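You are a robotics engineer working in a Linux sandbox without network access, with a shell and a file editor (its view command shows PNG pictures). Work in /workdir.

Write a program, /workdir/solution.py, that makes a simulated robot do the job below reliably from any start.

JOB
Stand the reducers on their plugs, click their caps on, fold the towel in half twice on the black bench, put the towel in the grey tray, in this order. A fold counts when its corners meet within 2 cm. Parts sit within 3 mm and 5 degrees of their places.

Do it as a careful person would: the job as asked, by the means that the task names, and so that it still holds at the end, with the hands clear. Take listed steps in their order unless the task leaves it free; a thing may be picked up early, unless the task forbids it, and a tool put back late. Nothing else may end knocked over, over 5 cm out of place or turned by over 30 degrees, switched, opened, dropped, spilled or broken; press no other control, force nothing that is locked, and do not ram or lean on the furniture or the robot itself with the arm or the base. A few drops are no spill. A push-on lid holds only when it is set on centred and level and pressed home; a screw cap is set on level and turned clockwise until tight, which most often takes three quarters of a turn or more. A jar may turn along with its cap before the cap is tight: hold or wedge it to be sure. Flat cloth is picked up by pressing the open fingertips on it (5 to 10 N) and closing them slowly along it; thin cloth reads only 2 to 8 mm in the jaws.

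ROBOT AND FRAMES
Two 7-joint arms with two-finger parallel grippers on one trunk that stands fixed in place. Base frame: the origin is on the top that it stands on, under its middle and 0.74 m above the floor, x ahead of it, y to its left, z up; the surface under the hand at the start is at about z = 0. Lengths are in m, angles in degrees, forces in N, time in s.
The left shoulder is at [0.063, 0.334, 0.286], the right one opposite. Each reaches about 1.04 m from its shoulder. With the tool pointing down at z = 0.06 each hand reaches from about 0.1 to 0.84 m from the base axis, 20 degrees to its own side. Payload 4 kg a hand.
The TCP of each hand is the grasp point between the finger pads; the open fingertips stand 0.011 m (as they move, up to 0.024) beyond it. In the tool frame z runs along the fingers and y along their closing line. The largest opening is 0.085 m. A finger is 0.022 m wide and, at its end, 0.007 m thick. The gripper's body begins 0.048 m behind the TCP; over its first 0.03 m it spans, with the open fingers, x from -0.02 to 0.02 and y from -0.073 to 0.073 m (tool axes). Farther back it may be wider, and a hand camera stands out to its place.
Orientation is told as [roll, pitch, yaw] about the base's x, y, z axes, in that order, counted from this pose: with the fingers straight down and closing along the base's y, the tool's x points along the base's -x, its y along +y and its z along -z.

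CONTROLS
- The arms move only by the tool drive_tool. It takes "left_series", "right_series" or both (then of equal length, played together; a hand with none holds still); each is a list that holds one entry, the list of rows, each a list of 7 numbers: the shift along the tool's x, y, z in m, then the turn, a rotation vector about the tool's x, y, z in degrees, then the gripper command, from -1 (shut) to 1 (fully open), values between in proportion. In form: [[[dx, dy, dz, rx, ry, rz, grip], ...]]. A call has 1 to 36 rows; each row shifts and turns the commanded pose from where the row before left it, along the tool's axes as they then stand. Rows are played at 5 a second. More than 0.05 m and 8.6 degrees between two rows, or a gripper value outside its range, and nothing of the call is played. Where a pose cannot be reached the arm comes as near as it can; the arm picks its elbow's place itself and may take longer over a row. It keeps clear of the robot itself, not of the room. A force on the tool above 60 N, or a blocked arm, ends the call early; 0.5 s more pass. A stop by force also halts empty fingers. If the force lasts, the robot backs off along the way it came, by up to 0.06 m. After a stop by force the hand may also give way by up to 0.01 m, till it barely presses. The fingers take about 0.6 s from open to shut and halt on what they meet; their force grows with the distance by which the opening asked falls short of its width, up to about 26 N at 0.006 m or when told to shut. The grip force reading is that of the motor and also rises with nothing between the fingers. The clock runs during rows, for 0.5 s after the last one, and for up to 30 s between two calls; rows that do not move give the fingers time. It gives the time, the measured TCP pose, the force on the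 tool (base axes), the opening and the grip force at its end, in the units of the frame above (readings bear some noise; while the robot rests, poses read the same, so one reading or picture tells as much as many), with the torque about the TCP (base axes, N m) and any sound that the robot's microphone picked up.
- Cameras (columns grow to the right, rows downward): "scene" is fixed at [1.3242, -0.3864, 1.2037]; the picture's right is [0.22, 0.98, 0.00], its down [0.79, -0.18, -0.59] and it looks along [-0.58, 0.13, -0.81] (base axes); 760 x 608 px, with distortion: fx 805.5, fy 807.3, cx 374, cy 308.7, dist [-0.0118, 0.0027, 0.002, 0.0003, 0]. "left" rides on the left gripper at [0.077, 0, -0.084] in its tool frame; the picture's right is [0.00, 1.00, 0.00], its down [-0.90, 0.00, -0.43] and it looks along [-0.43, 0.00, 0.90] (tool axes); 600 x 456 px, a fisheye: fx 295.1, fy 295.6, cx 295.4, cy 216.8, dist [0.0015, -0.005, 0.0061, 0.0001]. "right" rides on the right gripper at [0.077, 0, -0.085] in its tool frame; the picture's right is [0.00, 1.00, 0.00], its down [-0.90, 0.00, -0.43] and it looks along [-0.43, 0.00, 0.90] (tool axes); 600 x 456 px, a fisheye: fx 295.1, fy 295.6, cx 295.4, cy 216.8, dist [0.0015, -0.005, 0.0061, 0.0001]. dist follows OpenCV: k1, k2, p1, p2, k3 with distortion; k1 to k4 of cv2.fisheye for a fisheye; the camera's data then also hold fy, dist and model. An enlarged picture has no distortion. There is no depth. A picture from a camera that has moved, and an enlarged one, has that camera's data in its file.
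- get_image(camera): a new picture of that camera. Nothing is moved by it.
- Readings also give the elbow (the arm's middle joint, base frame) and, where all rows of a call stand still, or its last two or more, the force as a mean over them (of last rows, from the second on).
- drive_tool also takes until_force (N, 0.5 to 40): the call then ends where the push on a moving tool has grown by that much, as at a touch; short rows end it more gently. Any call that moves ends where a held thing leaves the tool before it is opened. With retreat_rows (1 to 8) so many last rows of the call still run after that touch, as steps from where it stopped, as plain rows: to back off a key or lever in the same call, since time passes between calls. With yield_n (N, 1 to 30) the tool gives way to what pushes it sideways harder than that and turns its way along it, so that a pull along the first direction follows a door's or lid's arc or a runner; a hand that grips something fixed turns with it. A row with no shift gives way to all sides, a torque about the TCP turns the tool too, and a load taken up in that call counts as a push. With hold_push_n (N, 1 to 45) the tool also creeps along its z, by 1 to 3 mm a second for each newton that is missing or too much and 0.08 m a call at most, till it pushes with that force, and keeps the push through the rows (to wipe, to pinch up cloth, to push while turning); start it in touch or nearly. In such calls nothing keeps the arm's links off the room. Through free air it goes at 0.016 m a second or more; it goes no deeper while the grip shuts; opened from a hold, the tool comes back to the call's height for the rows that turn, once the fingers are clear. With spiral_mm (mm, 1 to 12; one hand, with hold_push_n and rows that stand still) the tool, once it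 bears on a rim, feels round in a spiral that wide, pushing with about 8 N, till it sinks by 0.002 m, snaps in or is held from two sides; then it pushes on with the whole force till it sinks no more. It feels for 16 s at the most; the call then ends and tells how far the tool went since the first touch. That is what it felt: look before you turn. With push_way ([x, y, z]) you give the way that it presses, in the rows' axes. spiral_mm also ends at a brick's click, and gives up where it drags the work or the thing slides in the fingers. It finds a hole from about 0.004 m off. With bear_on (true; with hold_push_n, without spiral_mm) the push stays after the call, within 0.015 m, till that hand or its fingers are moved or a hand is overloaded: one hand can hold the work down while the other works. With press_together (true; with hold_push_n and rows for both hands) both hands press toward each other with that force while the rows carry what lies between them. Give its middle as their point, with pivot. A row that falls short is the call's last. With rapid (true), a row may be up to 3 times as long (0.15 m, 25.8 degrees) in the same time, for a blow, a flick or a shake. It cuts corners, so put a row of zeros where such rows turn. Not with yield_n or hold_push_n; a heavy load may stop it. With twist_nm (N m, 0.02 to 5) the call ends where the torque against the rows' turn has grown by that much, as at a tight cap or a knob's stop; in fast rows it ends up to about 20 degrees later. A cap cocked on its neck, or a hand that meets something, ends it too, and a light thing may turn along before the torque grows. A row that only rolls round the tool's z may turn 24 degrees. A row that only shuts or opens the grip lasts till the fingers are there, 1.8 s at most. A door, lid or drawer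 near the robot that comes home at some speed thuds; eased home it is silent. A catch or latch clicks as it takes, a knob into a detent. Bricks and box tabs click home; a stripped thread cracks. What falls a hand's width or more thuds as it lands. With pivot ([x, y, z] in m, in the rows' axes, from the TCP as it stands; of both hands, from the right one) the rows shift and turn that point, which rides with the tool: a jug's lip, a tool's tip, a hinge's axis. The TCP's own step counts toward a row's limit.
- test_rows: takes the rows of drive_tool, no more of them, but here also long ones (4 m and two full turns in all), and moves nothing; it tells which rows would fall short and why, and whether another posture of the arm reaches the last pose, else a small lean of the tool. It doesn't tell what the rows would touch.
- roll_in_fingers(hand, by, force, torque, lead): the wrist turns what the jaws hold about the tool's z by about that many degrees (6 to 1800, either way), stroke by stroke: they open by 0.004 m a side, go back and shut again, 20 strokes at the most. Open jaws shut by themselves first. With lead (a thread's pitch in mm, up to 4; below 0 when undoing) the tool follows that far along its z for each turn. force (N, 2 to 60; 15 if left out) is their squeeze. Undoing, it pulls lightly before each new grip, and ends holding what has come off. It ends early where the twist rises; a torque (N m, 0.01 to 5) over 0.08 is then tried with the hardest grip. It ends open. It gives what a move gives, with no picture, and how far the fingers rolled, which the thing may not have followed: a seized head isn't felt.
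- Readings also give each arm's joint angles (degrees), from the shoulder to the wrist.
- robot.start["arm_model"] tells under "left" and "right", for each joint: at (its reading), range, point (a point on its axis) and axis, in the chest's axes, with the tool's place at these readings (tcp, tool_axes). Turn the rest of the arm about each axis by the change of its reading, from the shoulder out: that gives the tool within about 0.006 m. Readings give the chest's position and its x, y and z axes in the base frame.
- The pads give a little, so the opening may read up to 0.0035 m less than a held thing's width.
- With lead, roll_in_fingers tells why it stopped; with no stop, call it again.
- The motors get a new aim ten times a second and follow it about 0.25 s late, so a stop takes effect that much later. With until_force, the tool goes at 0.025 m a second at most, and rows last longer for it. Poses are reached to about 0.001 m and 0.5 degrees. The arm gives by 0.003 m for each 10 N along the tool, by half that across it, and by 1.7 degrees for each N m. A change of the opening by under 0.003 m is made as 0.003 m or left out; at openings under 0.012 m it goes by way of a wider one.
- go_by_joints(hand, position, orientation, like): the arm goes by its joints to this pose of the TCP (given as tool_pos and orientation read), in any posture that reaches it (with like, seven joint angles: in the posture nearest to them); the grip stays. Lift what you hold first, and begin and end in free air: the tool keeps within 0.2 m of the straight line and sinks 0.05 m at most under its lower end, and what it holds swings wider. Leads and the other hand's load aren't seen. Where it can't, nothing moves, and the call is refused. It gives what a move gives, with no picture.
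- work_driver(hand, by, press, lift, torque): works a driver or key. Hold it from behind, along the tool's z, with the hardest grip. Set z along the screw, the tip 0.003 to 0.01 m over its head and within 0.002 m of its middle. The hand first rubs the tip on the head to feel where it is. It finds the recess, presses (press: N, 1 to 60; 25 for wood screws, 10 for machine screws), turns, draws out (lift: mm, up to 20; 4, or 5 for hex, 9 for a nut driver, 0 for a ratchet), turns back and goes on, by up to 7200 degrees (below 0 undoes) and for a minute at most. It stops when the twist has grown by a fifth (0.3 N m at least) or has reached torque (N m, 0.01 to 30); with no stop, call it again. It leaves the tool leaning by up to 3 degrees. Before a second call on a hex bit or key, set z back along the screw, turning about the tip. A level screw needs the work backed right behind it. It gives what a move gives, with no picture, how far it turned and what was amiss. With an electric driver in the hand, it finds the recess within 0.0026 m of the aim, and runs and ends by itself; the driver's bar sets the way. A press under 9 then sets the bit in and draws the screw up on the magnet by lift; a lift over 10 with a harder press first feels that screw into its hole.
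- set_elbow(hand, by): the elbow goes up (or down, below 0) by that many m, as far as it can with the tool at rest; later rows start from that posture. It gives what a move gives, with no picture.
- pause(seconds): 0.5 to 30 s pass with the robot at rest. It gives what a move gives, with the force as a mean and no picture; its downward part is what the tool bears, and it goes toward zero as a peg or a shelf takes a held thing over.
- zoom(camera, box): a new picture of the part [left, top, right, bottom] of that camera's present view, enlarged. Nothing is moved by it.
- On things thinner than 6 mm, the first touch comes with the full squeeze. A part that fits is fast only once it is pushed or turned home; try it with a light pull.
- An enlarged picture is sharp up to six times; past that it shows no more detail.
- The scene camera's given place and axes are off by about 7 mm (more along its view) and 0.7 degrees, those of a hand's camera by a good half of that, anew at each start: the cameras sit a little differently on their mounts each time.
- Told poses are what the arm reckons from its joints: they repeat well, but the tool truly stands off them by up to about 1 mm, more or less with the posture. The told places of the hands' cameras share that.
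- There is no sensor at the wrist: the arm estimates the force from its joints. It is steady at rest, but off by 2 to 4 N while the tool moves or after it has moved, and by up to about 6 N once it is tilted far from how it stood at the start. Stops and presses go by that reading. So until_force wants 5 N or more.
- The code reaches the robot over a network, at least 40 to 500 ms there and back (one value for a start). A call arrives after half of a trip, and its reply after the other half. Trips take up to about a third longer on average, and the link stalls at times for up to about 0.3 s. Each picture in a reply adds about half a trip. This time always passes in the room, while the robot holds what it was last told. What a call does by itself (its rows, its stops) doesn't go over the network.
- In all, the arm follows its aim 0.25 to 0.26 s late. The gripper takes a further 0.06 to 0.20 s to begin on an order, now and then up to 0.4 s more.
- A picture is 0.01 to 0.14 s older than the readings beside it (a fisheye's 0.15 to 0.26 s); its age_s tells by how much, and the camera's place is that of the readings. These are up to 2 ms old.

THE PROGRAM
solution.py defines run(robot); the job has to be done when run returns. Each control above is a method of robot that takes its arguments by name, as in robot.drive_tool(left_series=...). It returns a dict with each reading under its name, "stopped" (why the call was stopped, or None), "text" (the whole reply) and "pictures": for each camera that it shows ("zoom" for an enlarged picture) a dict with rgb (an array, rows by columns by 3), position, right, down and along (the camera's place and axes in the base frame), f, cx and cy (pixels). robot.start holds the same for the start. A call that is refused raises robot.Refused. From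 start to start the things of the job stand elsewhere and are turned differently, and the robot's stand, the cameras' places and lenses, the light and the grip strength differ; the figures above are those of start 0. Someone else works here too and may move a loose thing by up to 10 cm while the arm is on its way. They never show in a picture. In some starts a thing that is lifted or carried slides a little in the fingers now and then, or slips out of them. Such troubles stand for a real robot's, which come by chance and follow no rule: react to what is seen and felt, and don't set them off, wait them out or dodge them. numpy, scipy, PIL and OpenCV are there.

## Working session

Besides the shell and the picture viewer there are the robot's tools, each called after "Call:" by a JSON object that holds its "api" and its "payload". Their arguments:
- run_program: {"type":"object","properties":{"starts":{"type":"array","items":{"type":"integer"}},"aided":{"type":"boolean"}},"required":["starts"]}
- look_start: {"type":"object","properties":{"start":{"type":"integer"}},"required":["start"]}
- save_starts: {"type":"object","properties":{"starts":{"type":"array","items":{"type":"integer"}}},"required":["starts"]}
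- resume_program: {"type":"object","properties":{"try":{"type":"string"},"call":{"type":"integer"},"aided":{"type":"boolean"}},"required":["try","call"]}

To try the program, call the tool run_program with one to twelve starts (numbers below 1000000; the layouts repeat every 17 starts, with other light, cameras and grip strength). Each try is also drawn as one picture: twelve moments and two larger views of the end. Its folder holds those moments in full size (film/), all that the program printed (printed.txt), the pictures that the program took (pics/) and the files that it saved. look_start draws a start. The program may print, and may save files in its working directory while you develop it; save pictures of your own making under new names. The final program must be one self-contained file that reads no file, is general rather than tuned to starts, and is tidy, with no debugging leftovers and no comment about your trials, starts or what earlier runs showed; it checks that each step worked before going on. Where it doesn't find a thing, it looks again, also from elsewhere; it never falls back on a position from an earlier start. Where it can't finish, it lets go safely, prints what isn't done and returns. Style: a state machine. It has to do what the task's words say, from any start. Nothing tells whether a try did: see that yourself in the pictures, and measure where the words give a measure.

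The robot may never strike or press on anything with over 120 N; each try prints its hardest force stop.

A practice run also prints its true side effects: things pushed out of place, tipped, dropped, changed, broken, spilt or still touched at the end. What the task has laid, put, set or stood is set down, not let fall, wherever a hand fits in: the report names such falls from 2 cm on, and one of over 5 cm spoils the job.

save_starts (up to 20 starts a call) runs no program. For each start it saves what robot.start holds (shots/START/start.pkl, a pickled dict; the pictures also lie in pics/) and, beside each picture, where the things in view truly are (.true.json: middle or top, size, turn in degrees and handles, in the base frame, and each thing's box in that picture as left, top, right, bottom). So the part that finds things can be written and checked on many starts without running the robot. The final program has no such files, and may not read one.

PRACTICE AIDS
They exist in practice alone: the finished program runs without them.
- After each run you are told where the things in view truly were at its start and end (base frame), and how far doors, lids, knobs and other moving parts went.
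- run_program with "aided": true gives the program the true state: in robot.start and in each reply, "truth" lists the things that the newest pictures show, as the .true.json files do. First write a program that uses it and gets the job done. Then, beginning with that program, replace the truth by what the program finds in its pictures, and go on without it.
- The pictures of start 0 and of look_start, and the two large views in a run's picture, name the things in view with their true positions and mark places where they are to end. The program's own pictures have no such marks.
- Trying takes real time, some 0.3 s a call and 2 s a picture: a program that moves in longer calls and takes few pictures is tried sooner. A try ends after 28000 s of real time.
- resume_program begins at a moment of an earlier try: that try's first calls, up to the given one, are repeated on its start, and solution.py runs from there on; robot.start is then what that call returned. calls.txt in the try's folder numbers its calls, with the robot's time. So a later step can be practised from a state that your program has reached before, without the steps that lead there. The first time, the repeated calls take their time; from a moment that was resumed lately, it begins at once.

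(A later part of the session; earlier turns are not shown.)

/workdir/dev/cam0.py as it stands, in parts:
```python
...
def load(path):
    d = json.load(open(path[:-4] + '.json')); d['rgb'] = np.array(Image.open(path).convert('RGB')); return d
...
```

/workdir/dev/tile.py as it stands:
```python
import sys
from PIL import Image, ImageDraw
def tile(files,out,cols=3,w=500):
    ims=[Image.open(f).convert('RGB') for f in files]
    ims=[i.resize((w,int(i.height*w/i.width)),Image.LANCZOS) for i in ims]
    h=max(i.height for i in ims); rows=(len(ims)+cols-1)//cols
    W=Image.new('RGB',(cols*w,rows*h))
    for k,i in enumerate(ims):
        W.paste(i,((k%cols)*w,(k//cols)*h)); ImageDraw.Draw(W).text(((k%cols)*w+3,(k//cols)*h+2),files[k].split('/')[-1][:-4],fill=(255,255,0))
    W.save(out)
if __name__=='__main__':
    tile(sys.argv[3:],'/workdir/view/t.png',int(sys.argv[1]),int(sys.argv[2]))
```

```bash
cd /workdir/dev; cat src/30_body.py
```

```text
# ---------------------------------------------------------------- the robot

class Body:
    """The robot's arms, grippers and cameras."""

    def __init__(self, robot):
        self.robot = robot
        self.reading = robot.start
        self.opening = {hand: OPEN for hand in HANDS}
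        self.mounts = {camera: np.zeros(6) for camera in ("scene",) + HANDS}
        self.shoulder, self.wrist_sense = {}, {}
        for hand in HANDS:
            model = robot.start["arm_model"][hand]
            points = np.array(model["point"])
            self.shoulder[hand] = points[1] + robot.start["chest position"]
            self.wrist_sense[hand] = np.sign(np.dot(model["axis"][6], np.array(model["tool_axes"])[2]))
            self.upper_arm, self.forearm = norm(points[3] - points[1]), norm(points[5] - points[3])
            self.hand_length = norm(points[5] - model["tcp"])

    def place(self, hand):
        return np.array(self.reading[f"{hand}_tool_pos"], float)

    def axes(self, hand):
        return Rotation.from_euler("xyz", self.reading[f"{hand}_orientation"], degrees=True).as_matrix() @ TOOL_DOWN

    def width(self, hand):
        return self.reading[f"{hand}_width"]

    def force(self, hand):
        return np.array(self.reading[f"{hand}_force"], float)

    def pose(self, hand):
        """The measured pose; its yaw counts whole turns as the last joint does."""
        pose = np.r_[self.place(hand), tool_angles(self.axes(hand))]
        wound = self.middle_yaw(hand, pose) - self.wrist_sense[hand] * self.reading[f"{hand}_joint angles"][6]
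        pose[3] = wound + wrap(pose[3] - wound)
        return pose

    def middle_yaw(self, hand, place):
        """The yaw at which the last joint is in the middle of its range."""
        return bearing(np.asarray(place)[..., :2] - self.shoulder[hand][:2]) + 180.0

    def arm(self, hand, poses):
        """Wrist and elbow for these poses, and the room in metres that is left to the arm's limits."""
        along = tool_axes(poses)[..., 2]
        wrist = poses[..., :3] - self.hand_length * along
        span = wrist - self.shoulder[hand]
        length = np.clip(norm(span), 0.15, self.upper_arm + self.forearm - 1e-4)
        ahead = (length ** 2 + self.upper_arm ** 2 - self.forearm ** 2) / (2 * length)
        aside = unit(UP - unit(span) * unit(span)[..., 2:])
        elbow = self.shoulder[hand] + unit(span) * ahead[..., None] + aside * np.sqrt(self.upper_arm ** 2 - ahead ** 2)[..., None]
        bend = np.degrees(np.arccos(np.clip(np.sum(unit(wrist - elbow) * along, -1), -1, 1)))
        wound = np.abs(poses[..., 3] - self.middle_yaw(hand, poses))
        limits = [self.upper_arm + self.forearm - 0.012 - norm(span), norm(span) - 0.255, norm(span[..., :2]) - 0.15,
                  (112 - bend) * 0.003, (bend - 12) * 0.003, (150 - wound) * 0.002]
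        return wrist, elbow, np.min(limits, 0)

    def view(self, camera, picture=None):
        """A new picture of that camera, or one that was taken with the present readings."""
        picture = picture or self.robot.get_image(camera=camera)["pictures"][camera]
        tool = (self.place(camera), self.axes(camera), self.width(camera)) if camera in HANDS else None
        return View(picture, camera, tool).mount(self.mounts[camera])

    def rows(self, tracks, openings):
        rows = []
        for before, after, opening in zip(tracks[:-1], tracks[1:], openings):
            axes = tool_axes(before)
            turn = Rotation.from_matrix(axes.T @ tool_axes(after)).as_rotvec(degrees=True)
            grip = np.clip(2 * opening / OPEN - 1, -1, 1)
            rows.append([float(v) for v in (*((after[:3] - before[:3]) @ axes), *turn, grip)])
        return rows

    def move(self, paths, speed=0.2, openings=None, rest=1, least=1, **options):
        """Drive each hand through its poses, leg by leg and together, then stand still for some rows.

        Openings are reached gradually over the first leg. Returns why the call was stopped, if it was.
        """
        paths = {hand: np.atleast_2d(np.array(path, float)) for hand, path in paths.items()}
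        tracks = {hand: [self.pose(hand)] for hand in paths}
        grips = {hand: [] for hand in paths}
        for leg in range(len(next(iter(paths.values())))):
            steps = {hand: paths[hand][leg] - tracks[hand][-1] for hand in paths}
            count = max(max(norm(step[:3]) / (0.2 * speed), norm(step[3:]) / 8.0) for step in steps.values())
            count = max(int(np.ceil(count - 1e-6)), least)
            for hand, step in steps.items():
                wanted = (openings or {}).get(hand, self.opening[hand])
                tracks[hand] += list(tracks[hand][-1] + np.outer(np.arange(1, count + 1) / count, step))
                grips[hand] += list(np.linspace(self.opening[hand], wanted, count + 1)[1:])
                self.opening[hand] = wanted
        rows = {hand: self.rows(track + track[-1:] * rest, grips[hand] + grips[hand][-1:] * rest) for hand, track in tracks.items()}
        return self.play(rows, **options)

    def play(self, rows, **options):
        for first in range(0, len(next(iter(rows.values()))), 36):
            self.reading = self.robot.drive_tool(**{f"{hand}_series": [part[first:first + 36]] for hand, part in rows.items()}, **options)
            if self.reading["stopped"]:
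                break
        return self.reading["stopped"]

    def stay(self, hands, rows=1, **options):
        return self.move({hand: self.pose(hand) for hand in hands}, rest=rows - 1, **options)

    def grip(self, openings, rows=1, **options):
        """Bring the fingers to these openings over so many rows, with the hands at rest."""
        return self.move({hand: self.pose(hand) for hand in openings}, openings=openings, least=rows, **options)

    def settle(self, hand, pose):
        """Go to a pose close by, and take out what the arm falls short of it."""
        for _ in range(3):
            miss = pose - self.pose(hand)
            if norm(miss[:2]) < 0.0004 and abs(miss[2]) < 0.001 and norm(miss[3:]) < 0.5:
                break
            self.move({hand: pose}, speed=0.08)

    def lift(self, hand, by, speed=0.12):
        return self.move({hand: shifted(self.pose(hand), [0, 0, by])}, speed=speed)

    def lower(self, hand, z, force, speed=0.02):
        """Go straight down to this height; True if the hand met something on the way."""
        return bool(self.move({hand: raised(self.pose(hand), z)}, speed=speed, until_force=force))

    def elbow_up(self, hand):
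        short = self.arm(hand, self.pose(hand))[1][2] - self.reading[f"{hand}_elbow"][2]
        if short > 0.025:
            self.reading = self.robot.set_elbow(hand=hand, by=float(short))


def hand_balls(width):
    """Balls [x, y, z, radius], in the tool's frame, that cover a hand at this opening."""
    gap, tip = width / 2, tip_reach(width)
    finger = [(-0.007, gap + 0.004, tip - 0.005, 0.005), (0.007, gap + 0.004, tip - 0.005, 0.005),
              (-0.005, gap + 0.007, tip - 0.022, 0.009), (0.005, gap + 0.007, tip - 0.022, 0.009),
              (0.0, gap + 0.016, tip - 0.046, 0.017), (0.0, gap / 2 + 0.034, -0.068, 0.021)]
    trunk = [(0.0, 0.0, z, 0.046) for z in (-0.1, -0.15, -0.2, -0.25, -0.31)]
    fittings = [(0.086, 0.0, -0.097, 0.026), (0.056, 0.0, -0.115, 0.02), (0.055, 0.0, -0.19, 0.045), (-0.045, 0.0, -0.105, 0.03)]
    return np.array(finger + [(x, -y, z, r) for x, y, z, r in finger] + trunk + fittings)


class Room:
    """What the hands have to keep clear of, and the choice of poses and ways among it."""

    def __init__(self, body):
        self.body = body
        self.leaflet = None
        self.posts = np.zeros((0, 4))

    def balls(self, hand, poses, width):
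        """Middles and radii of balls over the hand, then over the arm, and the room to the arm's limits."""
        local = hand_balls(width)
        middles = poses[..., None, :3] + np.einsum("...ij,kj->...ki", tool_axes(poses), local[:, :3])
        wrist, elbow, room = self.body.arm(hand, poses)
        shares = np.linspace(0.2, 1.0, 5)[:, None]
        shoulder = self.body.shoulder[hand]
        limbs = [wrist[..., None, :] + shares * (elbow - wrist)[..., None, :], shoulder + shares * (elbow - shoulder)[..., None, :]]
        return np.concatenate([middles] + limbs, -2), np.r_[local[:, 3], np.full(10, 0.05)], room

    def gaps(self, hand, poses, width, posts=None, other=None):
        """For each pose, the least gap between the arm and things, and the room to the arm's limits.

        Posts are upright cylinders [x, y, radius, top]; other is the pose of the other hand.
        """
        poses = np.asarray(poses, float)
        middles, radii, room = self.balls(hand, poses, width)
        own = [(*self.body.shoulder[h][:2], 0.06, 0.36) for h in HANDS] + [(0.0, 0.0, 0.06, 0.16), (-0.01, 0.0, 0.035, 1.0)]
        posts = np.concatenate([self.posts if posts is None else np.reshape(posts, (-1, 4)), own])
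        near = middles[..., :-10, None, :]
        beside = np.maximum(norm(near[..., :2] - posts[:, :2]) - posts[:, 2], 0.0)
        gap = (np.hypot(beside, np.maximum(near[..., 2] - posts[:, 3], 0.0)).min(-1) - radii[:-10]).min(-1)
        gap = np.minimum(gap, (middles[..., 4:, 2] - radii[4:])[..., radii[4:] > 0.015].min(-1))
        if self.leaflet is not None:
            gap = np.minimum(gap, (self._to_leaflet(middles) - radii).min(-1) - 0.008)
        fellow = HANDS[1 - HANDS.index(hand)]
        others, other_radii, _ = self.balls(fellow, self.body.pose(fellow) if other is None else np.asarray(other), self.body.opening[fellow])
        apart = norm(middles[..., :, None, :] - others[..., None, :, :]) - radii[:, None] - other_radii
        return np.minimum(gap, apart.min((-1, -2)) - 0.01), room

    def _to_leaflet(self, points):
        local = in_frame(self.leaflet, points)
        depth, height = local[..., 1] + LEAFLET_HALF[1], points[..., 2]
        slope = unit(LEAFLET_SLOPE)
        front = height * -slope[0] - depth * slope[1]
        over = -depth * slope[0] + height * slope[1] - norm(LEAFLET_SLOPE)
        section = np.where((front > 0) & (over > 0), np.hypot(front, over),
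                           np.max([front, height - LEAFLET_SLOPE[1], depth - 2 * LEAFLET_HALF[1]], 0))
        return np.hypot(np.maximum(section, 0.0), np.maximum(np.abs(local[..., 0]) - LEAFLET_HALF[0], 0.0))

    def in_sight(self, view, place):
        """Whether the camera sees this place of the bench, and not the leaflet in front of it."""
        return self.leaflet is None or self._to_leaflet(np.linspace(at_height(place, 0.02), view.place, 80)).min() > 0.004

    def strain(self, hand, poses, width, posts=None, other=None, rise=0.06):
        """How awkward it is to work at each pose and to rise from it; 100 and more where it can't be done."""
        poses = np.asarray(poses, float)
        gap, room = np.minimum(self.gaps(hand, poses, width, posts, other),
                               self.gaps(hand, shifted(poses, [0, 0, rise]), width, posts, other))
        wound = np.abs(poses[..., 3] - self.body.middle_yaw(hand, poses))
        return (600 * np.maximum(0.014 - gap, 0) + 30 * np.maximum(0.04 - gap, 0) + 60 * np.maximum(0.025 - room, 0)
                + (wound / 110) ** 2 + 100 * (gap < 0.001) + (room < 0) * (100 - 1000 * room))

    def way(self, hand, goal, height, width):
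        """Poses that lead from where the hand is to the goal: up, across and down."""
        start = self.body.pose(hand)
        aside = across(unit(goal[:2] - start[:2]))
        best = None
        for extra, bow in sorted(itertools.product((0.0, 0.05, 0.12, 0.24), (0.0, -0.08, 0.08, -0.18, 0.18)), key=lambda c: c[0] + abs(c[1])):
            first, last = (raised(pose, max(pose[2], height + extra)) for pose in (start, goal))
            path = [first, shifted((first + last) / 2, bow * aside), last, goal]
            legs = np.concatenate([np.linspace(a, b, 8) for a, b in zip(path[:2], path[1:3])])
            gap, room = self.gaps(hand, legs, width)
            slack = min(gap.min() - min(0.02, gap[0], gap[-1]), room.min() - min(0.0, room[0]))
            if best is None or slack > best[0]:
                best = slack, path
            if slack > -0.001:
                break
        return [pose for before, pose in zip([start] + best[1], best[1]) if norm(pose - before) > 0.002] or [goal]

    def travel(self, hand, goal, height, opening=None, speed=0.24):
        """Take the hand to the goal, crossing at this height at least."""
        body = self.body
        opening = body.opening[hand] if opening is None else opening
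        for _ in range(3):
            path = self.way(hand, goal, height, max(opening, body.width(hand)))
            stopped = body.move({hand: path}, speed=speed, openings={hand: opening}, rest=2)
            miss = body.pose(hand) - goal
            if norm(miss[:3]) < 0.006 and norm(miss[3:]) < 3.0:
                return
            if stopped and "left the tool" in stopped:
                raise Trouble("the load has left the fingers")
            body.elbow_up(hand)
        raise Trouble(f"the {hand} hand doesn't get to its place")
```

```bash
cd /workdir/dev; cat src/40_fit.py exp_fit.py
```

```text
# ---------------------------------------------------------------- reducers and caps

CARRY_HEIGHT = 0.122
FINGER_PLAY = 0.024


class Fitter:
    """Finds the reducers and caps and fits them on the plate."""

    def __init__(self, body, room):
        self.body, self.room = body, room
        self.hand = "right"
        self.plate = None
        self.loose = []
        self.stood, self.capped = set(), set()
        self.held = None

    def posts(self, but=None, seat=None):
        """The things on the bench as upright cylinders, without one loose part or one seat."""
        posts = []
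        for part in self.loose:
            if part is not but:
                posts += [(*part.place, part.kind.radius, 0.012), (*part.place, max(part.kind.grip_width / 2, 0.8 * part.kind.radius), part.kind.height)]
        for index, (size, _) in enumerate(SEATS):
            top = PLATE_TOP + (REDUCERS[size].height + 0.003 if index in self.stood else PLUGS[size].height)
            if index != seat:
                posts.append((*seat_place(self.plate, index), CAPS[size].radius, top))
        rim = grid(np.linspace(-0.104, 0.104, 15), [-0.06, 0.06]).reshape(-1, 2).tolist() + grid([-0.104, 0.104], np.linspace(-0.045, 0.045, 7)).reshape(-1, 2).tolist()
        return np.array(posts + [(*place, 0.011, PLATE_TOP) for place in on_bench(self.plate, rim)])

    def off_plate(self, place):
        return np.any(np.abs(in_frame(self.plate, place)) > PLATE_HALF + 0.008)

    def note(self, view, middle, half=0.3):
        """Bring the list of loose parts up to date with a picture."""
        def plain(place):
            """Whether a part that stood here could not be missed in the picture."""
            around = at_height(place + 0.03 * ring(8), 0.0)
            return (view.fisheye and norm(place - view.place[:2]) < 0.8 * view.place[2] and np.all(np.abs(place - middle[:2]) < half - 0.04)
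                    and view.shows(around).all() and view.shows(around + 0.045 * UP).all())

        seen = find_parts(view, [*REDUCERS.values(), *CAPS.values()], Plan.around(middle, half, 0.0015))
        seen = [p for p in seen if self.off_plate(p.place) and self.room.in_sight(view, p.place)]
        if view.camera == "scene":
            seen = [p for p in seen if all(norm(old.place - p.place) > 0.03 for old in self.loose)]
        kept = [old for old in self.loose if not plain(old.place) and all(norm(old.place - p.place) > 0.03 for p in seen)]
        self.loose = seen + kept
        self.room.posts = self.posts()
        return seen

    def look_pose(self, target, height, turn=0.0):
        """An easy pose, about this much turned from the wrist's middle, whose camera looks at the target."""
        hand = self.hand
        yaws = self.body.middle_yaw(hand, target) + turn + np.arange(-45.0, 46.0, 15.0)
        options = grid(yaws, np.arange(-30.0, 41.0, 10.0), [0.0, 0.04, 0.08]).reshape(-1, 3)
        poses = np.c_[np.tile(at_height(target, height), (len(options), 1)), options[:, :2], np.zeros(len(options))]
        poses[:, :2] -= heading(options[:, 0] + 180) * (0.1 * height - 0.03) + unit(target[:2] - self.body.shoulder[hand][:2]) * options[:, 2:]
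        strain = self.room.strain(hand, poses, OPEN, rise=0.0) + np.abs(options[:, 1]) / 10 + 20 * options[:, 2] + np.abs(options[:, 0] - yaws[3]) / 20
        return poses[strain.argmin()]

    def look(self, target, height, turn=0.0):
        self.room.travel(self.hand, self.look_pose(target, height, turn), height, OPEN)
        return self.body.view(self.hand)

    def calibrate(self):
        """Measure the plate from several sides, which also tells how the hand's camera is mounted."""
        views, plates = [], []
        for height, turn in ((0.26, 0), (0.13, -85), (0.11, 0), (0.13, 85)):
            view = self.look(self.plate[:2], height, turn)
            plate = find_plate(view)
            if plate is not None:
                self.plate = measure_plate(view, plate)[0]
                views.append(view)
                plates.append(self.plate)
        if len(views) < 3:
            raise Trouble("the plate isn't seen from enough sides")
        self.body.mounts[self.hand], self.plate, fit = calibrate_on_plate(views, plates)
        dbg('calibration', len(views), fit, self.body.mounts[self.hand] * 1e3)
        if fit < 0.6:
            raise Trouble("the views of the plate don't agree")
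        return views

    def level_of(self, kind):
        """The height at which the foot of such a part comes to rest on its seat."""
        return PLATE_TOP + (REDUCERS[kind.size].height - 0.010 if kind.colour else 0.0)

    def grip_poses(self, kind, foot, lean):
        """Poses, one for each yaw, at which the fingers hold a part whose foot is here."""
        yaws = self.body.middle_yaw(self.hand, foot) + np.arange(-135.0, 136.0, 7.5)
        poses = np.c_[np.tile(foot, (len(yaws), 1)), yaws, np.full(len(yaws), lean), np.zeros(len(yaws))]
        along = tool_axes(poses)[..., 2]
        tilt = np.radians(abs(lean))
        tips = foot + UP * (kind.grip_height + (0.011 * np.sin(tilt) if kind.colour else 0.004 * np.sin(tilt)))
        pinched = tips[2] + 0.5 * (kind.height - kind.grip_height) * (1 if kind.colour else 1.6)
        back = (pinched - tips[2]) / np.cos(tilt)
        poses[:, :3] = at_height(foot, pinched) - along * (tip_reach(kind.grip_width) - back)
        return poses

    def choose(self, part, seat):
        """The poses at which to take the part and to fit it; they share their lean."""
        kind, width = part.kind, part.kind.grip_width + FINGER_PLAY
        best = None
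        for lean in (0, 6, -6, 12, -12, 18, -18, 24, -24, 30, -30, 36, 42, 48):
            if best and best[0] < abs(lean) / 3:
                break
            takes = self.grip_poses(kind, at_height(part.place, 0.0), lean)
            fits = self.grip_poses(kind, at_height(seat_place(self.plate, seat), self.level_of(kind)), lean)
            strain = (self.room.strain(self.hand, takes, width, self.posts(but=part), rise=0.09)[:, None]
                      + self.room.strain(self.hand, fits, width - 0.008, self.posts(but=part, seat=seat))
                      + np.abs(takes[:, None, 3] - fits[:, 3]) / 150 + abs(lean) / 3)
            take, fit = np.unravel_index(strain.argmin(), strain.shape)
            if best is None or strain.min() < best[0]:
                best = strain.min(), takes[take], fits[fit]
        return best

    def pick(self, kind, seat):
        """Take a loose part of this kind; returns the pose at which it is to be fitted."""
        body, hand = self.body, self.hand
        options = [(*self.choose(part, seat), part) for part in self.loose if part.kind == kind]
        strain, take, fit, part = min(options, key=lambda o: o[0] + 3 * norm(o[3].place - self.plate[:2]))
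        if strain >= 100:
            raise Trouble(f"there is no way to take a {kind.name}")
        above = raised(take, max(take[2] + 0.06, 0.09))
        self.room.travel(hand, above, CARRY_HEIGHT, kind.grip_width + FINGER_PLAY)
        for pose in (above, shifted(take, [0, 0, kind.height - kind.grip_height + 0.012])):
            body.settle(hand, pose)
            view = body.view(hand)
            if pose is above:
                self.note(view, part.place, 0.2)
            place, match = measure_upright(view, kind, part.place, doubt=0.006)
            dbg('look', kind.name, place, (place - part.place) * 1e3, match, take, strain)
            if match < 0.55 or norm(place - part.place) > 0.012:
                self.loose = [p for p in self.loose if norm(p.place - part.place) > 0.005]
                self.room.travel(hand, raised(take, 0.16), 0.16)
                self.note(body.view(hand), part.place)
                raise Trouble(f"the {kind.name} is no longer where it was")
            take = shifted(take, place - part.place)
            part = Part(kind, place)
        body.settle(hand, raised(take, body.place(hand)[2]))
        if body.lower(hand, take[2], 12.0, speed=0.025) and body.place(hand)[2] > take[2] + 0.003:
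            body.lift(hand, 0.06)
            raise Trouble(f"the fingers met something beside the {kind.name}")
        body.settle(hand, take)
        body.grip({hand: kind.grip_width - 0.012}, rows=3, rest=2)
        self.loose = [p for p in self.loose if norm(p.place - part.place) > 0.02]
        self.room.posts = self.posts()
        self.held = kind, (at_height(part.place, 0.0) - body.place(hand)) @ body.axes(hand)
        if not self.holding():
            self.let_go()
            raise Trouble(f"the fingers missed the {kind.name}")
        return fit

    def holding(self):
        return self.held is not None and abs(self.body.width(self.hand) - self.held[0].grip_width + 0.001) < 0.005

    def let_go(self):
        kind, self.held = self.held[0], None
        self.body.grip({self.hand: kind.grip_width + FINGER_PLAY - 0.008}, rows=2)
        self.body.lift(self.hand, 0.045)

    def foot(self):
        return self.body.place(self.hand) + self.body.axes(self.hand) @ self.held[1]

    def aim(self, seat, fit, gap):
        """Bring the held part over its seat, by a picture that shows both."""
        body, hand, kind = self.body, self.hand, self.held[0]
        view = body.view(hand)
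        foot, swing, match = measure_held(view, kind, self.foot())
        dbg('held', (foot - self.foot()) @ body.axes(hand) * 1e3, (foot - body.place(hand)) @ body.axes(hand) * 1e3, swing, match, body.width(hand) * 1e3)
        if not self.holding():
            raise Trouble(f"the {kind.name} has slipped out")
        if match > 0.5:
            self.held = kind, (foot - body.place(hand)) @ body.axes(hand)
        goal = seat_place(self.plate, seat)
        pose = fit.copy()
        pose[:3] = at_height(goal, self.level_of(kind) + gap) - tool_axes(pose) @ self.held[1]
        body.settle(hand, pose)

    def stand(self, seat, fit):
        body, hand, kind = self.body, self.hand, self.held[0]
        self.room.travel(hand, raised(fit, max(fit[2] + 0.035, 0.1)), CARRY_HEIGHT, speed=0.2)
        self.aim(seat, fit, 0.016)
        seated = body.place(hand)[2] - self.foot()[2] + PLATE_TOP
        body.lower(hand, seated - 0.004, 9.0, speed=0.015)
        dbg('stand', (body.place(hand)[2] - seated) * 1e3, (self.foot()[:2] - seat_place(self.plate, seat)) * 1e3, body.force(hand))
        self.let_go()
        self.stood.add(seat)
        self.room.posts = self.posts()

    def cap(self, seat, fit):
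        body, hand, kind = self.body, self.hand, self.held[0]
        self.room.travel(hand, raised(fit, max(fit[2] + 0.035, 0.1)), CARRY_HEIGHT, speed=0.2)
        self.aim(seat, fit, 0.014)
        seated = body.place(hand)[2] - self.foot()[2] + self.level_of(kind)
        def say(what):
            dbg(what, round((body.place(hand)[2] - seated) * 1e3, 1), np.round((self.foot()[:2] - seat_place(self.plate, seat)) * 1e3, 1), body.force(hand), body.width(hand), {k: v for k, v in body.reading.items() if not k.startswith(('left', 'right', 'chest', 'truth', 'pictures', 'text'))})
        body.lower(hand, seated - 0.004, 7.0, speed=0.015)
        say('touch')
        for f in (10, 20, 30):
            body.stay([hand], 5, hold_push_n=f, push_way=[float(v) for v in -body.axes(hand)[2]])
            say(f)
        body.lift(hand, 0.011)
        say('unload')
        self.let_go()
        self.capped.add(seat)


def run(robot):
    import time
    t0 = time.time()
    body = Body(robot); room = Room(body); fitter = Fitter(body, room)
    first = {c: body.view(c, robot.start["pictures"][c]) for c in ("scene",) + HANDS}
    fitter.plate = find_plate(first["scene"])
    room.leaflet, _ = find_leaflet(first["scene"])
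    park = np.array([0.36, 0.36, 0.33, 150, 0, 0])
    body.move({'left': park, 'right': raised(body.pose('right'), 0.34)}, speed=0.24)
    views = fitter.calibrate()
    dbg('mount', np.round(body.mounts['right'], 4), fitter.plate, time.time() - t0)
    lf, sc = find_leaflet(views[0]); dbg(room.leaflet, lf, sc)
    if sc > 3: room.leaflet = lf
    fitter.note(views[0], fitter.plate, 0.5)
    fitter.note(fitter.look(on_bench(fitter.plate, [-0.28, 0.12]), 0.26), fitter.plate, 0.6)
    kinds = [*REDUCERS.values(), *CAPS.values()]
    for c in ('scene', 'left'):
        m = calibrate_on_parts(first[c], find_parts(first[c], kinds, Plan(*BENCH_PART, 0.0015)), fitter.loose)
        dbg(c, m * 1e3 if m is not None else None)
        if m is not None: body.mounts[c] = m
    fitter.note(first['scene'].mount(body.mounts['scene']), fitter.plate, 0.6)
    dbg(len(fitter.loose), [(p.kind.name, np.round(p.place, 3)) for p in fitter.loose])
    for kinds, step in ((REDUCERS, fitter.stand), (CAPS, fitter.cap)):
        for seat, (size, _) in enumerate(SEATS):
            for attempt in range(3):
                try:
                    fit = fitter.pick(kinds[size], seat)
                    step(seat, fit)
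                    break
                except Trouble as e:
                    dbg('TROUBLE', e)
            dbg(body.reading['time'], round(time.time() - t0), body.reading['right_joint angles'])
    fitter.look(fitter.plate[:2], 0.15)
```

```bash
cd /workdir/dev; cat hx.py e8.py e9.py last.sh lib.py
```

```text
ARM_MODEL = {'left': {'at': [25.22, 37.6, -14.8, 46.68, 9.03, 96.58, 144.01], 'range': [[-175.0, 175.0], [-126.0, 126.0], [-175.0, 175.0], [2.0, 145.0], [-175.0, 175.0], [-117.0, 117.0], [-175.0, 175.0]], 'point': [[0.06, 0.33, -0.1283], [0.0623, 0.3349, 0.0], [0.1811, 0.2859, 0.1667], [0.2935, 0.2262, 0.3344], [0.4572, 0.0995, 0.3592], [0.5422, 0.0375, 0.3713], [0.5421, 0.0374, 0.2039]], 'axis': [[0.0, 0.0, -1.0], [0.4261, 0.9047, 0.0], [0.552, -0.26, 0.7923], [0.5951, 0.7884, -0.1559], [0.8037, -0.584, 0.1144], [0.5878, 0.809, 0.0], [-0.0002, 0.0002, -1.0]], 'slides': [False, False, False, False, False, False, False], 'tcp': [0.5421, 0.0374, 0.0618], 'tool_axes': [[-1.0, 0.0002, 0.0002], [0.0002, 1.0, 0.0002], [-0.0002, 0.0002, -1.0]]}, 'right': {'at': [48.78, 22.23, 84.63, 97.41, -22.43, 81.14, -140.96], 'range': [[-175.0, 175.0], [-126.0, 126.0], [-175.0, 175.0], [2.0, 145.0], [-175.0, 175.0], [-117.0, 117.0], [-175.0, 175.0]], 'point': [[0.06, -0.33, -0.1283], [0.064, -0.3335, 0.0], [0.1213, -0.2779, 0.1948], [0.1772, -0.2132, 0.3871], [0.3405, -0.3381, 0.3525], [0.4219, -0.404, 0.3362], [0.4219, -0.4037, 0.1687]], 'axis': [[0.0, 0.0, 1.0], [-0.7522, 0.6589, 0.0], [-0.2493, -0.2846, -0.9257], [0.5368, 0.7549, -0.3767], [-0.7671, 0.6226, 0.1544], [0.6302, 0.7764, 0.0003], [0.0001, -0.0004, 1.0]], 'slides': [False, False, False, False, False, False, False], 'tcp': [0.4219, -0.4037, 0.0267], 'tool_axes': [[-1.0, 0.0005, 0.0001], [0.0005, 1.0, 0.0004], [-0.0001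, 0.0004, -1.0]]}}
import time as _time
_T0 = _time.time()

def dev_body(robot):
    robot.start.setdefault("arm_model", ARM_MODEL)
    robot.start.setdefault("chest position", [-0.0002, -0.0, 0.2858])
    body = Body(robot)
    for h in HANDS:
        w = body.width(h)
        body.opening[h] = OPEN if w > 0.08 else 0.0 if w < 0.015 else w
    return body

def say(body, what, hands=HANDS):
    r = body.reading
    dbg('%.1f (%d)' % (r['time'], _time.time() - _T0), what, *[x for h in hands for x in (h[0], body.pose(h), 'F', body.force(h).round(1), 'w%.1f' % (body.width(h) * 1e3))], (r['stopped'] or '')[:70], r.get('heard') or '')

def towel(body, cam='scene'):
    r = body.robot.get_image(camera=cam)
    t = [x for x in r.get('truth', []) if x['name'] == 'towel']
    if not t: return None
    t = t[0]
    c = np.array(t['own_corners'])
    dbg('  towel', c, 'sides', norm(c - np.roll(c, -1, 0)), 'diag', norm(c[:2] - c[2:]), {k: v for k, v in t.items() if k not in ('name', 'own_corners', 'corners', 'box')})
    return c

def uv(u, v): return u * heading(135) + v * heading(45)

def easy(body, hand, xyz, yaw=None):
    """Least-lean pose that the arm reaches at this place."""
    mid = body.middle_yaw(hand, xyz)
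    yaws = [mid] if yaw is None else [y for y in yaw + 180 * np.arange(-3, 4) if abs(y - mid) < 140]
    o = grid(yaws, np.arange(-60., 61, 5)).reshape(-1, 2)
    poses = np.c_[np.tile(xyz, (len(o), 1)), o, np.zeros(len(o))]
    room = body.arm(hand, poses)[2]
    return poses[(np.abs(o[:, 1]) + 3000 * np.maximum(0.012 - room, 0) + np.abs(o[:, 0] - mid) / 100).argmin()]

def pinch(body, hand, xy, yaw, opening=0.04, over=0.12, pics=False):
    pose = easy(body, hand, np.r_[xy, 0.03], yaw)
    pose[:3] = np.r_[xy, 0.011 * np.sin(np.radians(abs(pose[4])))] - tool_axes(pose)[:, 2] * tip_reach(opening)
    body.move({hand: [raised(body.pose(hand), max(over, body.place(hand)[2])), raised(pose, over), shifted(pose, [0, 0, 0.008])]}, openings={hand: opening})
    if pics: towel(body, hand)
    down = [float(v) for v in -body.axes(hand)[2]]
    body.stay([hand], 2, hold_push_n=8, push_way=down); say(body, 'pressed', [hand])
    body.grip({hand: 0.0}, rows=5, hold_push_n=8, push_way=down); say(body, 'shut', [hand])
    body.lift(hand, 0.025); say(body, 'lifted', [hand])
    if pics: towel(body, hand)

PARK = {'left': np.array([0.36, 0.36, 0.33, 150, 0, 0]), 'right': np.array([0.5, -0.45, 0.36, 170, 0, 0])}
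def park(body, hand):
    body.move({hand: [raised(body.pose(hand), max(0.2, body.place(hand)[2])), PARK[hand]]}, speed=0.24)
def top(body, hand, xy=None):
    p = easy(body, hand, np.r_[uv(-0.42, 0.16) if xy is None else xy, 0.3])
    p[:2] -= 0.02 * heading(p[3] + 180)
    body.move({hand: [raised(body.pose(hand), max(0.15, body.place(hand)[2])), p]}, speed=0.24, openings={hand: OPEN})
    return towel(body, hand)

def corners(body):
    r = body.robot.get_image(camera='scene')
    return np.array([x for x in r['truth'] if x['name'] == 'towel'][0]['own_corners'])

def upright(body, hand, xyz, yaw):
    mid = body.middle_yaw(hand, xyz)
    return np.r_[xyz, mid + (yaw - mid + 90) % 180 - 90, 0, 0]

def pinch2(body, where, opening=0.03, inset=0.008, keep=True, force=6, over=0.12):
    """where: hand -> (xy, inward direction in degrees[, yaw]); the inner finger stays put"""
    P = {h: upright(body, h, np.r_[w[0] + inset * heading(w[1]), tip_reach(opening) + 0.0015], w[1] + 90) for h, w in where.items()}
    for h, w in where.items():
        if len(w) > 2: P[h][3] = w[2]
    body.move({h: [raised(body.pose(h), max(over, body.place(h)[2])), raised(P[h], over), raised(P[h], 0.04), P[h]] for h in P}, openings={h: opening for h in P})
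    body.move({h: shifted(body.pose(h), heading(where[h][1]) * opening / 2 * keep) for h in P}, openings={h: 0.0 for h in P}, least=5, hold_push_n=force)
    say(body, 'shut', list(P))
    body.move({h: raised(body.pose(h), 0.04) for h in P})
    return {h: body.pose(h) for h in P}

def bis(c, k): return bearing(unit(c[k - 1, :2] - c[k, :2]) + unit(c[(k + 1) % 4, :2] - c[k, :2]))

def duo(body, legs, **k):
    """legs: list of (left xyz, right xyz, left yaw, right yaw)"""
    def p(h, xyz, yaw):
        o = grid(np.arange(-50., 51, 5), np.arange(-50., 51, 5)).reshape(-1, 2)
        poses = np.c_[np.tile(np.r_[xyz, yaw], (len(o), 1)), o]
        poses[:, :3] -= tool_axes(poses)[..., 2] * 0.024
        return poses[(norm(o) + 3000 * np.maximum(0.008 - body.arm(h, poses)[2], 0)).argmin()]
    body.move({'left': [p('left', l[0], l[2]) for l in legs], 'right': [p('right', l[1], l[3]) for l in legs]}, **k)
    say(body, 'duo')

def take(body, K, over=0.2):
    todo = dict(K)
    for inset, opening in ((0.012, 0.04), (0.014, 0.055), (0.02, 0.06)):
        c = corners(body)
        pinch2(body, {h: (c[k, :2], bis(c, k)) for h, k in todo.items()}, opening, inset, False, 8, over)
        todo = {h: k for h, k in todo.items() if body.width(h) < 0.0007}
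        over = 0.05
        if not todo: break
    return {h: body.pose(h) for h in K}

def stretch(body, gap, leg):
    for k in range(10):
        d = unit(body.place('left') - body.place('right'))
        if (body.force('right') - body.force('left')) @ d > 5: break
        gap += 0.008
        duo(body, [leg(gap)], speed=0.1, rest=2)
    dbg('gap', gap - 0.012)
    return gap - 0.012

def meet(c):
    dbg('   meet 0-3', (c[0] - c[3]) * 1e3, '1-2', (c[1] - c[2]) * 1e3, '0-1', (c[0] - c[1]) * 1e3, '3-2', (c[3] - c[2]) * 1e3, 'max %.1f' % (1e3 * norm(c[:, None] - c).max()))

def arch(body, A, B, Y0, Y1, apex, end=0.008, speed=0.12, upto=1.0, start=0.0):
    S = [0.0, 0.1, 0.3, 0.5, 0.7, 0.88, 0.96, 1.0]; Z = [0.015, 0.3 * apex, 0.8 * apex, apex, 0.75 * apex, 0.3 * apex, 0.02, end]
    duo(body, [(np.r_[A[0] + s * (B[0] - A[0]), z], np.r_[A[1] + s * (B[1] - A[1]), z], Y0[0] + s * (Y1[0] - Y0[0]), Y0[1] + s * (Y1[1] - Y0[1])) for s, z in zip(S, Z) if start < s <= upto], speed=speed)

def release(body, w=0.016):
    body.grip({h: w for h in HANDS}, rest=1)
    body.move({h: [shifted(body.pose(h), [0, 0, 0.03]), raised(body.pose(h), 0.14)] for h in HANDS}, speed=0.12)

def run(robot):
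    body = dev_body(robot)
    body.elbow_up('right')
    P = take(body, {'left': 2})
    body.move({'left': shifted(P['left'], 0.06 * heading(150))}, speed=0.1)
    P = take(body, {'right': 3}); P['left'] = body.pose('left')
    towel(body); towel(body, 'left'); towel(body, 'right')
    yl, yr = P['left'][3], P['right'][3]
    d = P['left'][:2] - P['right'][:2]; a0 = bearing(d); gap = norm(d); dbg(a0, gap)
    def leg(mid, ang, z, gap): return (np.r_[mid + heading(ang) * gap / 2, z], np.r_[mid - heading(ang) * gap / 2, z], yl + ang - a0, yr + ang - a0)
    duo(body, [leg(uv(-0.42, 0.2), 135, 0.2, gap), leg(uv(-0.42, 0.36), 135, 0.4, gap)], speed=0.15, rest=3)
    gap = stretch(body, gap, lambda g: leg(uv(-0.42, 0.36), 135, 0.4, g))
    duo(body, [leg(uv(-0.42, 0.45), 135, 0.39, gap)], speed=0.1, rest=3)
    towel(body)
    duo(body, [leg(uv(-0.42, 0.35), 135, 0.30, gap), leg(uv(-0.42, 0.2), 135, 0.14, gap), leg(uv(-0.42, 0.07), 135, 0.02, gap), leg(uv(-0.42, 0.05), 135, 0.008, gap)], speed=0.12)
    towel(body); towel(body, 'left'); towel(body, 'right')
    body.grip({h: 0.02 for h in HANDS})
    body.move({h: raised(body.pose(h), 0.15) for h in HANDS})
    park(body, 'left'); top(body, 'right', uv(-0.43, 0.27))

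def run(robot):
    body = dev_body(robot)
    c0 = corners(body)
    P = take(body, {'left': 1, 'right': 0})
    towel(body, 'left'); c = towel(body, 'right')
    A = [P['left'][:2], P['right'][:2]]; Y = np.array([P['left'][3], P['right'][3]])
    ax = unit(c[2, :2] - c[1, :2] + c[3, :2] - c[0, :2]); side = unit(A[0] - A[1]); gap = norm(A[0] - A[1])
    mid = (c[2, :2] + c[3, :2]) / 2 - 0.012 * ax
    B = [mid + side * gap / 2, mid - side * gap / 2]
    Y1 = Y + [-90, 90]
    Y1 = Y + [90, -90]
    dbg(Y, Y1, [bis(c0, k) for k in range(4)])
    arch(body, A, B, Y, Y + 0.5 * (Y1 - Y), 0.14, upto=0.7); towel(body); towel(body, 'left'); towel(body, 'right')
    arch(body, A, B, Y, Y + 0.5 * (Y1 - Y), 0.14, start=0.7); meet(towel(body)); towel(body, 'left'); towel(body, 'right')
    release(body)
    meet(towel(body)); towel(body, 'left'); towel(body, 'right')
    park(body, 'left'); top(body, 'right', uv(-0.43, 0.17))
#!/bin/bash
# usage: last.sh FROM COLS WIDTH
cd /workdir; date; R=${RUN:-$(ls -d runs/* | tail -1)}; cat $R/dbg.txt $R/printed.txt | cut -c1-330; python3 dev/tile.py ${2:-4} ${3:-480} $(ls $R/pics/*.png | awk -F/ -v n=$1 '{split($4,a,"_"); if (a[1]+0>n) print}')
import glob,os,pickle,json,time,sys
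from PIL import Image
for _f in sorted(glob.glob('/workdir/dev/src/*.py')): exec(compile(open(_f).read(),_f,'exec'))
def start(n): return pickle.load(open(f'/workdir/shots/{n}/start.pkl','rb'))
def truth(n):
    T=[]
    for c in ('scene','right','left'):
        for t in json.load(open(f'/workdir/shots/{n}/pics/000_{c}.true.json'))['things']:
            if not any(u['name']==t['name'] and u.get('centre')==t.get('centre') for u in T): T.append(t)
    return T
def sview(s,c):
    tool=None if c=='scene' else (np.array(s[c+'_tool_pos']),Rotation.from_euler('xyz',s[c+'_orientation'],degrees=True).as_matrix()@TOOL_DOWN,s[c+'_width'])
    return View(s['pictures'][c],c,tool)
def loadpic(path):
    d = json.load(open(path[:-4] + '.json')); d['rgb'] = np.array(Image.open(path).convert('RGB')); return d
CAMAX=np.array([[0,1,0],[-.903,0,-.43],[-.43,0,.903]])
def fview(path,width=0.085,mount=None):
    p=loadpic(path); c=path[:-4].split('_')[-1]; tool=None
    if c in HANDS:
        M=np.array([p['right'],p['down'],p['along']]); R=M.T@CAMAX; tool=(np.array(p['position'])-R@[.077,0,-.0845],R,width)
    v=View(p,c,tool)
    return v.mount(mount) if mount is not None else v
def sheet(ims,cols,out='/workdir/view/t.png',scale=1):
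    ims=[np.dstack([i]*3) if i.ndim==2 else i for i in ims]
    h=max(i.shape[0] for i in ims); w=max(i.shape[1] for i in ims); rows=(len(ims)+cols-1)//cols
    W=np.zeros((rows*h,cols*w,3),np.uint8)
    for k,i in enumerate(ims): W[k//cols*h:k//cols*h+i.shape[0],k%cols*w:k%cols*w+i.shape[1]]=np.clip(i,0,255)
    if scale!=1: W=cv2.resize(W,None,fx=scale,fy=scale,interpolation=cv2.INTER_AREA)
    Image.fromarray(W).save(out)
```

```bash
cd /workdir; RUN=$(ls -d runs/019*) ; cat $RUN/dbg.txt | cut -c1-400; tail -25 $RUN/calls.txt | cut -c1-200; ls $RUN/pics | tail -30; cat dev/tile.py; python3 - <<'E'
import json
d=json.load(open('shots/1/pics/000_scene.true.json'))
for t in d['things']: 
    if 'reducer' not in t['name'] and 'cap' not in t['name']: print(t)
E
```

```text
625.3 (143) shut l [0.509 0.084 0.025 179.5 0.200 -0.900] F [1.6 -3.7 8.7] w2.0 r [0.699 -0.104 0.026 269.0 0.200 0.100] F [-2.2 3.8 7.4] w5.5  
  towel [[0.700 -0.111 0.012] [0.508 0.087 0.010] [0.240 -0.162 0.005] [0.447 -0.364 0.001]] sides [0.276 0.366 0.289 0.358] diag [0.463 0.455] {'centre': [0.479, -0.131, 0.002], 'top_z': 0.021, 'lies_open': 0.99}
  towel [[0.700 -0.111 0.012] [0.508 0.087 0.010] [0.240 -0.162 0.005] [0.447 -0.364 0.001]] sides [0.276 0.366 0.289 0.358] diag [0.463 0.455] {'centre': [0.479, -0.131, 0.002], 'top_z': 0.021, 'lies_open': 0.99}
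[179.6 268.9] [269.6 178.9] [179.0 -90.7 -0.403 89.3]
630.6 (162) duo l [0.332 -0.081 0.129 210.5 0.300 0.200] F [0.700 1.6 -0.800] w2.0 r [0.527 -0.277 0.131 237.8 0.200 -0.000] F [0.700 2.0 2.6] w0.0 stopped in row 15 (right hand): the held thing left the tool; the comm 
  towel [[0.581 -0.140 0.001] [0.333 -0.080 0.105] [0.226 -0.179 0.004] [0.455 -0.357 0.001]] sides [0.276 0.177 0.290 0.251] diag [0.357 0.320] {'centre': [0.424, -0.161, 0.014], 'top_z': 0.115, 'lies_open': 0.6}
  towel [[0.581 -0.140 0.001] [0.333 -0.081 0.105] [0.226 -0.179 0.004] [0.455 -0.357 0.001]] sides [0.275 0.177 0.290 0.251] diag [0.357 0.319] {'centre': [0.424, -0.161, 0.014], 'top_z': 0.115, 'lies_open': 0.6}
  towel [[0.581 -0.140 0.001] [0.333 -0.081 0.105] [0.226 -0.179 0.004] [0.455 -0.357 0.001]] sides [0.275 0.177 0.290 0.251] diag [0.357 0.319] {'centre': [0.424, -0.161, 0.014], 'top_z': 0.115, 'lies_open': 0.6}
633.3 (175) duo l [0.256 -0.157 0.032 224.5 0.100 0.100] F [-2.2 -0.600 1.1] w2.0 r [0.449 -0.352 0.032 223.9 -0.100 0.200] F [-0.100 1.2 1.2] w0.0  
  towel [[0.530 -0.118 0.010] [0.256 -0.157 0.008] [0.201 -0.206 0.004] [0.452 -0.353 0.001]] sides [0.277 0.074 0.291 0.248] diag [0.341 0.277] {'centre': [0.389, -0.175, 0.004], 'top_z': 0.02, 'lies_open': 0.56}
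   meet 0-3 [78.0 235.0 9.0] 1-2 [55.0 49.0 4.0] 0-1 [274.0 39.0 2.0] 3-2 [251.0 -147.0 -3.0] max 340.6
  towel [[0.530 -0.118 0.010] [0.256 -0.156 0.008] [0.201 -0.206 0.004] [0.452 -0.353 0.001]] sides [0.277 0.074 0.291 0.248] diag [0.341 0.278] {'centre': [0.389, -0.175, 0.004], 'top_z': 0.02, 'lies_open': 0.56}
  towel [[0.530 -0.118 0.010] [0.256 -0.156 0.008] [0.201 -0.206 0.004] [0.452 -0.353 0.001]] sides [0.277 0.074 0.291 0.248] diag [0.341 0.278] {'centre': [0.389, -0.175, 0.004], 'top_z': 0.02, 'lies_open': 0.56}
  towel [[0.530 -0.118 0.010] [0.251 -0.146 0.005] [0.201 -0.207 0.004] [0.452 -0.353 0.001]] sides [0.280 0.079 0.290 0.248] diag [0.341 0.289] {'centre': [0.389, -0.175, 0.004], 'top_z': 0.02, 'lies_open': 0.56}
   meet 0-3 [78.0 235.0 9.0] 1-2 [50.0 61.0 1.0] 0-1 [279.0 28.0 5.0] 3-2 [251.0 -146.0 -3.0] max 340.9
  towel [[0.530 -0.118 0.010] [0.251 -0.146 0.005] [0.201 -0.207 0.004] [0.452 -0.353 0.001]] sides [0.280 0.079 0.290 0.248] diag [0.341 0.289] {'centre': [0.389, -0.175, 0.004], 'top_z': 0.02, 'lies_open': 0.56}
  towel [[0.530 -0.118 0.010] [0.251 -0.146 0.005] [0.201 -0.207 0.004] [0.452 -0.353 0.001]] sides [0.280 0.079 0.290 0.248] diag [0.341 0.289] {'centre': [0.389, -0.175, 0.004], 'top_z': 0.02, 'lies_open': 0.56}
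  towel [[0.530 -0.118 0.010] [0.251 -0.146 0.005] [0.201 -0.207 0.004] [0.452 -0.353 0.001]] sides [0.280 0.079 0.290 0.248] diag [0.341 0.289] {'centre': [0.389, -0.175, 0.004], 'top_z': 0.02, 'lies_open': 0.56}
389 612.5 s drive_tool
390 612.6 s get_image
391 612.7 s get_image
392 612.8 s get_image
393 617.3 s drive_tool
394 625.3 s drive_tool
395 626.8 s drive_tool
396 626.8 s get_image
397 627.0 s get_image
398 630.6 s drive_tool
399 630.8 s get_image
400 630.9 s get_image
401 631.0 s get_image
402 633.3 s drive_tool
403 633.4 s get_image
404 633.5 s get_image
405 633.6 s get_image
406 635.1 s drive_tool
407 637.1 s drive_tool
408 637.1 s get_image
409 637.3 s get_image
410 637.4 s get_image
411 641.1 s drive_tool
412 643.3 s drive_tool
413 643.4 s get_image
444_right.json
444_right.png
445_scene.json
445_scene.png
446_scene.json
446_scene.png
450_left.json
450_left.png
451_right.json
451_right.png
453_scene.json
453_scene.png
454_left.json
454_left.png
455_right.json
455_right.png
457_scene.json
457_scene.png
458_left.json
458_left.png
459_right.json
459_right.png
462_scene.json
462_scene.png
463_left.json
463_left.png
464_right.json
464_right.png
467_right.json
467_right.png
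import sys
from PIL import Image, ImageDraw
def tile(files,out,cols=3,w=500):
    ims=[Image.open(f).convert('RGB') for f in files]
    ims=[i.resize((w,int(i.height*w/i.width)),Image.LANCZOS) for i in ims]
    h=max(i.height for i in ims); rows=(len(ims)+cols-1)//cols
    W=Image.new('RGB',(cols*w,rows*h))
    for k,i in enumerate(ims):
        W.paste(i,((k%cols)*w,(k//cols)*h)); ImageDraw.Draw(W).text(((k%cols)*w+3,(k//cols)*h+2),files[k].split('/')[-1][:-4],fill=(255,255,0))
    W.save(out)
if __name__=='__main__':
    tile(sys.argv[3:],'/workdir/view/t.png',int(sys.argv[1]),int(sys.argv[2]))
{'name': 'towel', 'centre': [0.381, -0.154, 0.027], 'corners': [[0.369, -0.261, 0.001], [0.456, -0.217, 0.001], [0.422, -0.028, 0.015], [0.322, -0.093, 0.034]], 'top_z': 0.094, 'own_corners': [[0.456, -0.217, 0.001], [0.369, -0.261, 0.001], [0.374, -0.218, 0.033], [0.412, -0.032, 0.001]], 'lies_open': 0.22, 'box': [338, 231, 464, 297]}
{'name': 'black bench', 'top': [0.376, -0.26, 0.0], 'size': [1.48, 0.716], 'yaw': 135.0}
{'name': 'towel tray', 'top': [0.229, 0.1, 0.004], 'size': [0.239, 0.239], 'yaw': 139.0}
{'name': 'fittings leaflet', 'centre': [0.471, -0.613, 0.133], 'size': [0.42, 0.193, 0.265], 'yaw': 149.0, 'tilt': 0, 'foot_top_z': [0.0, 0.265], 'box': [-16, 120, 266, 380]}
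```

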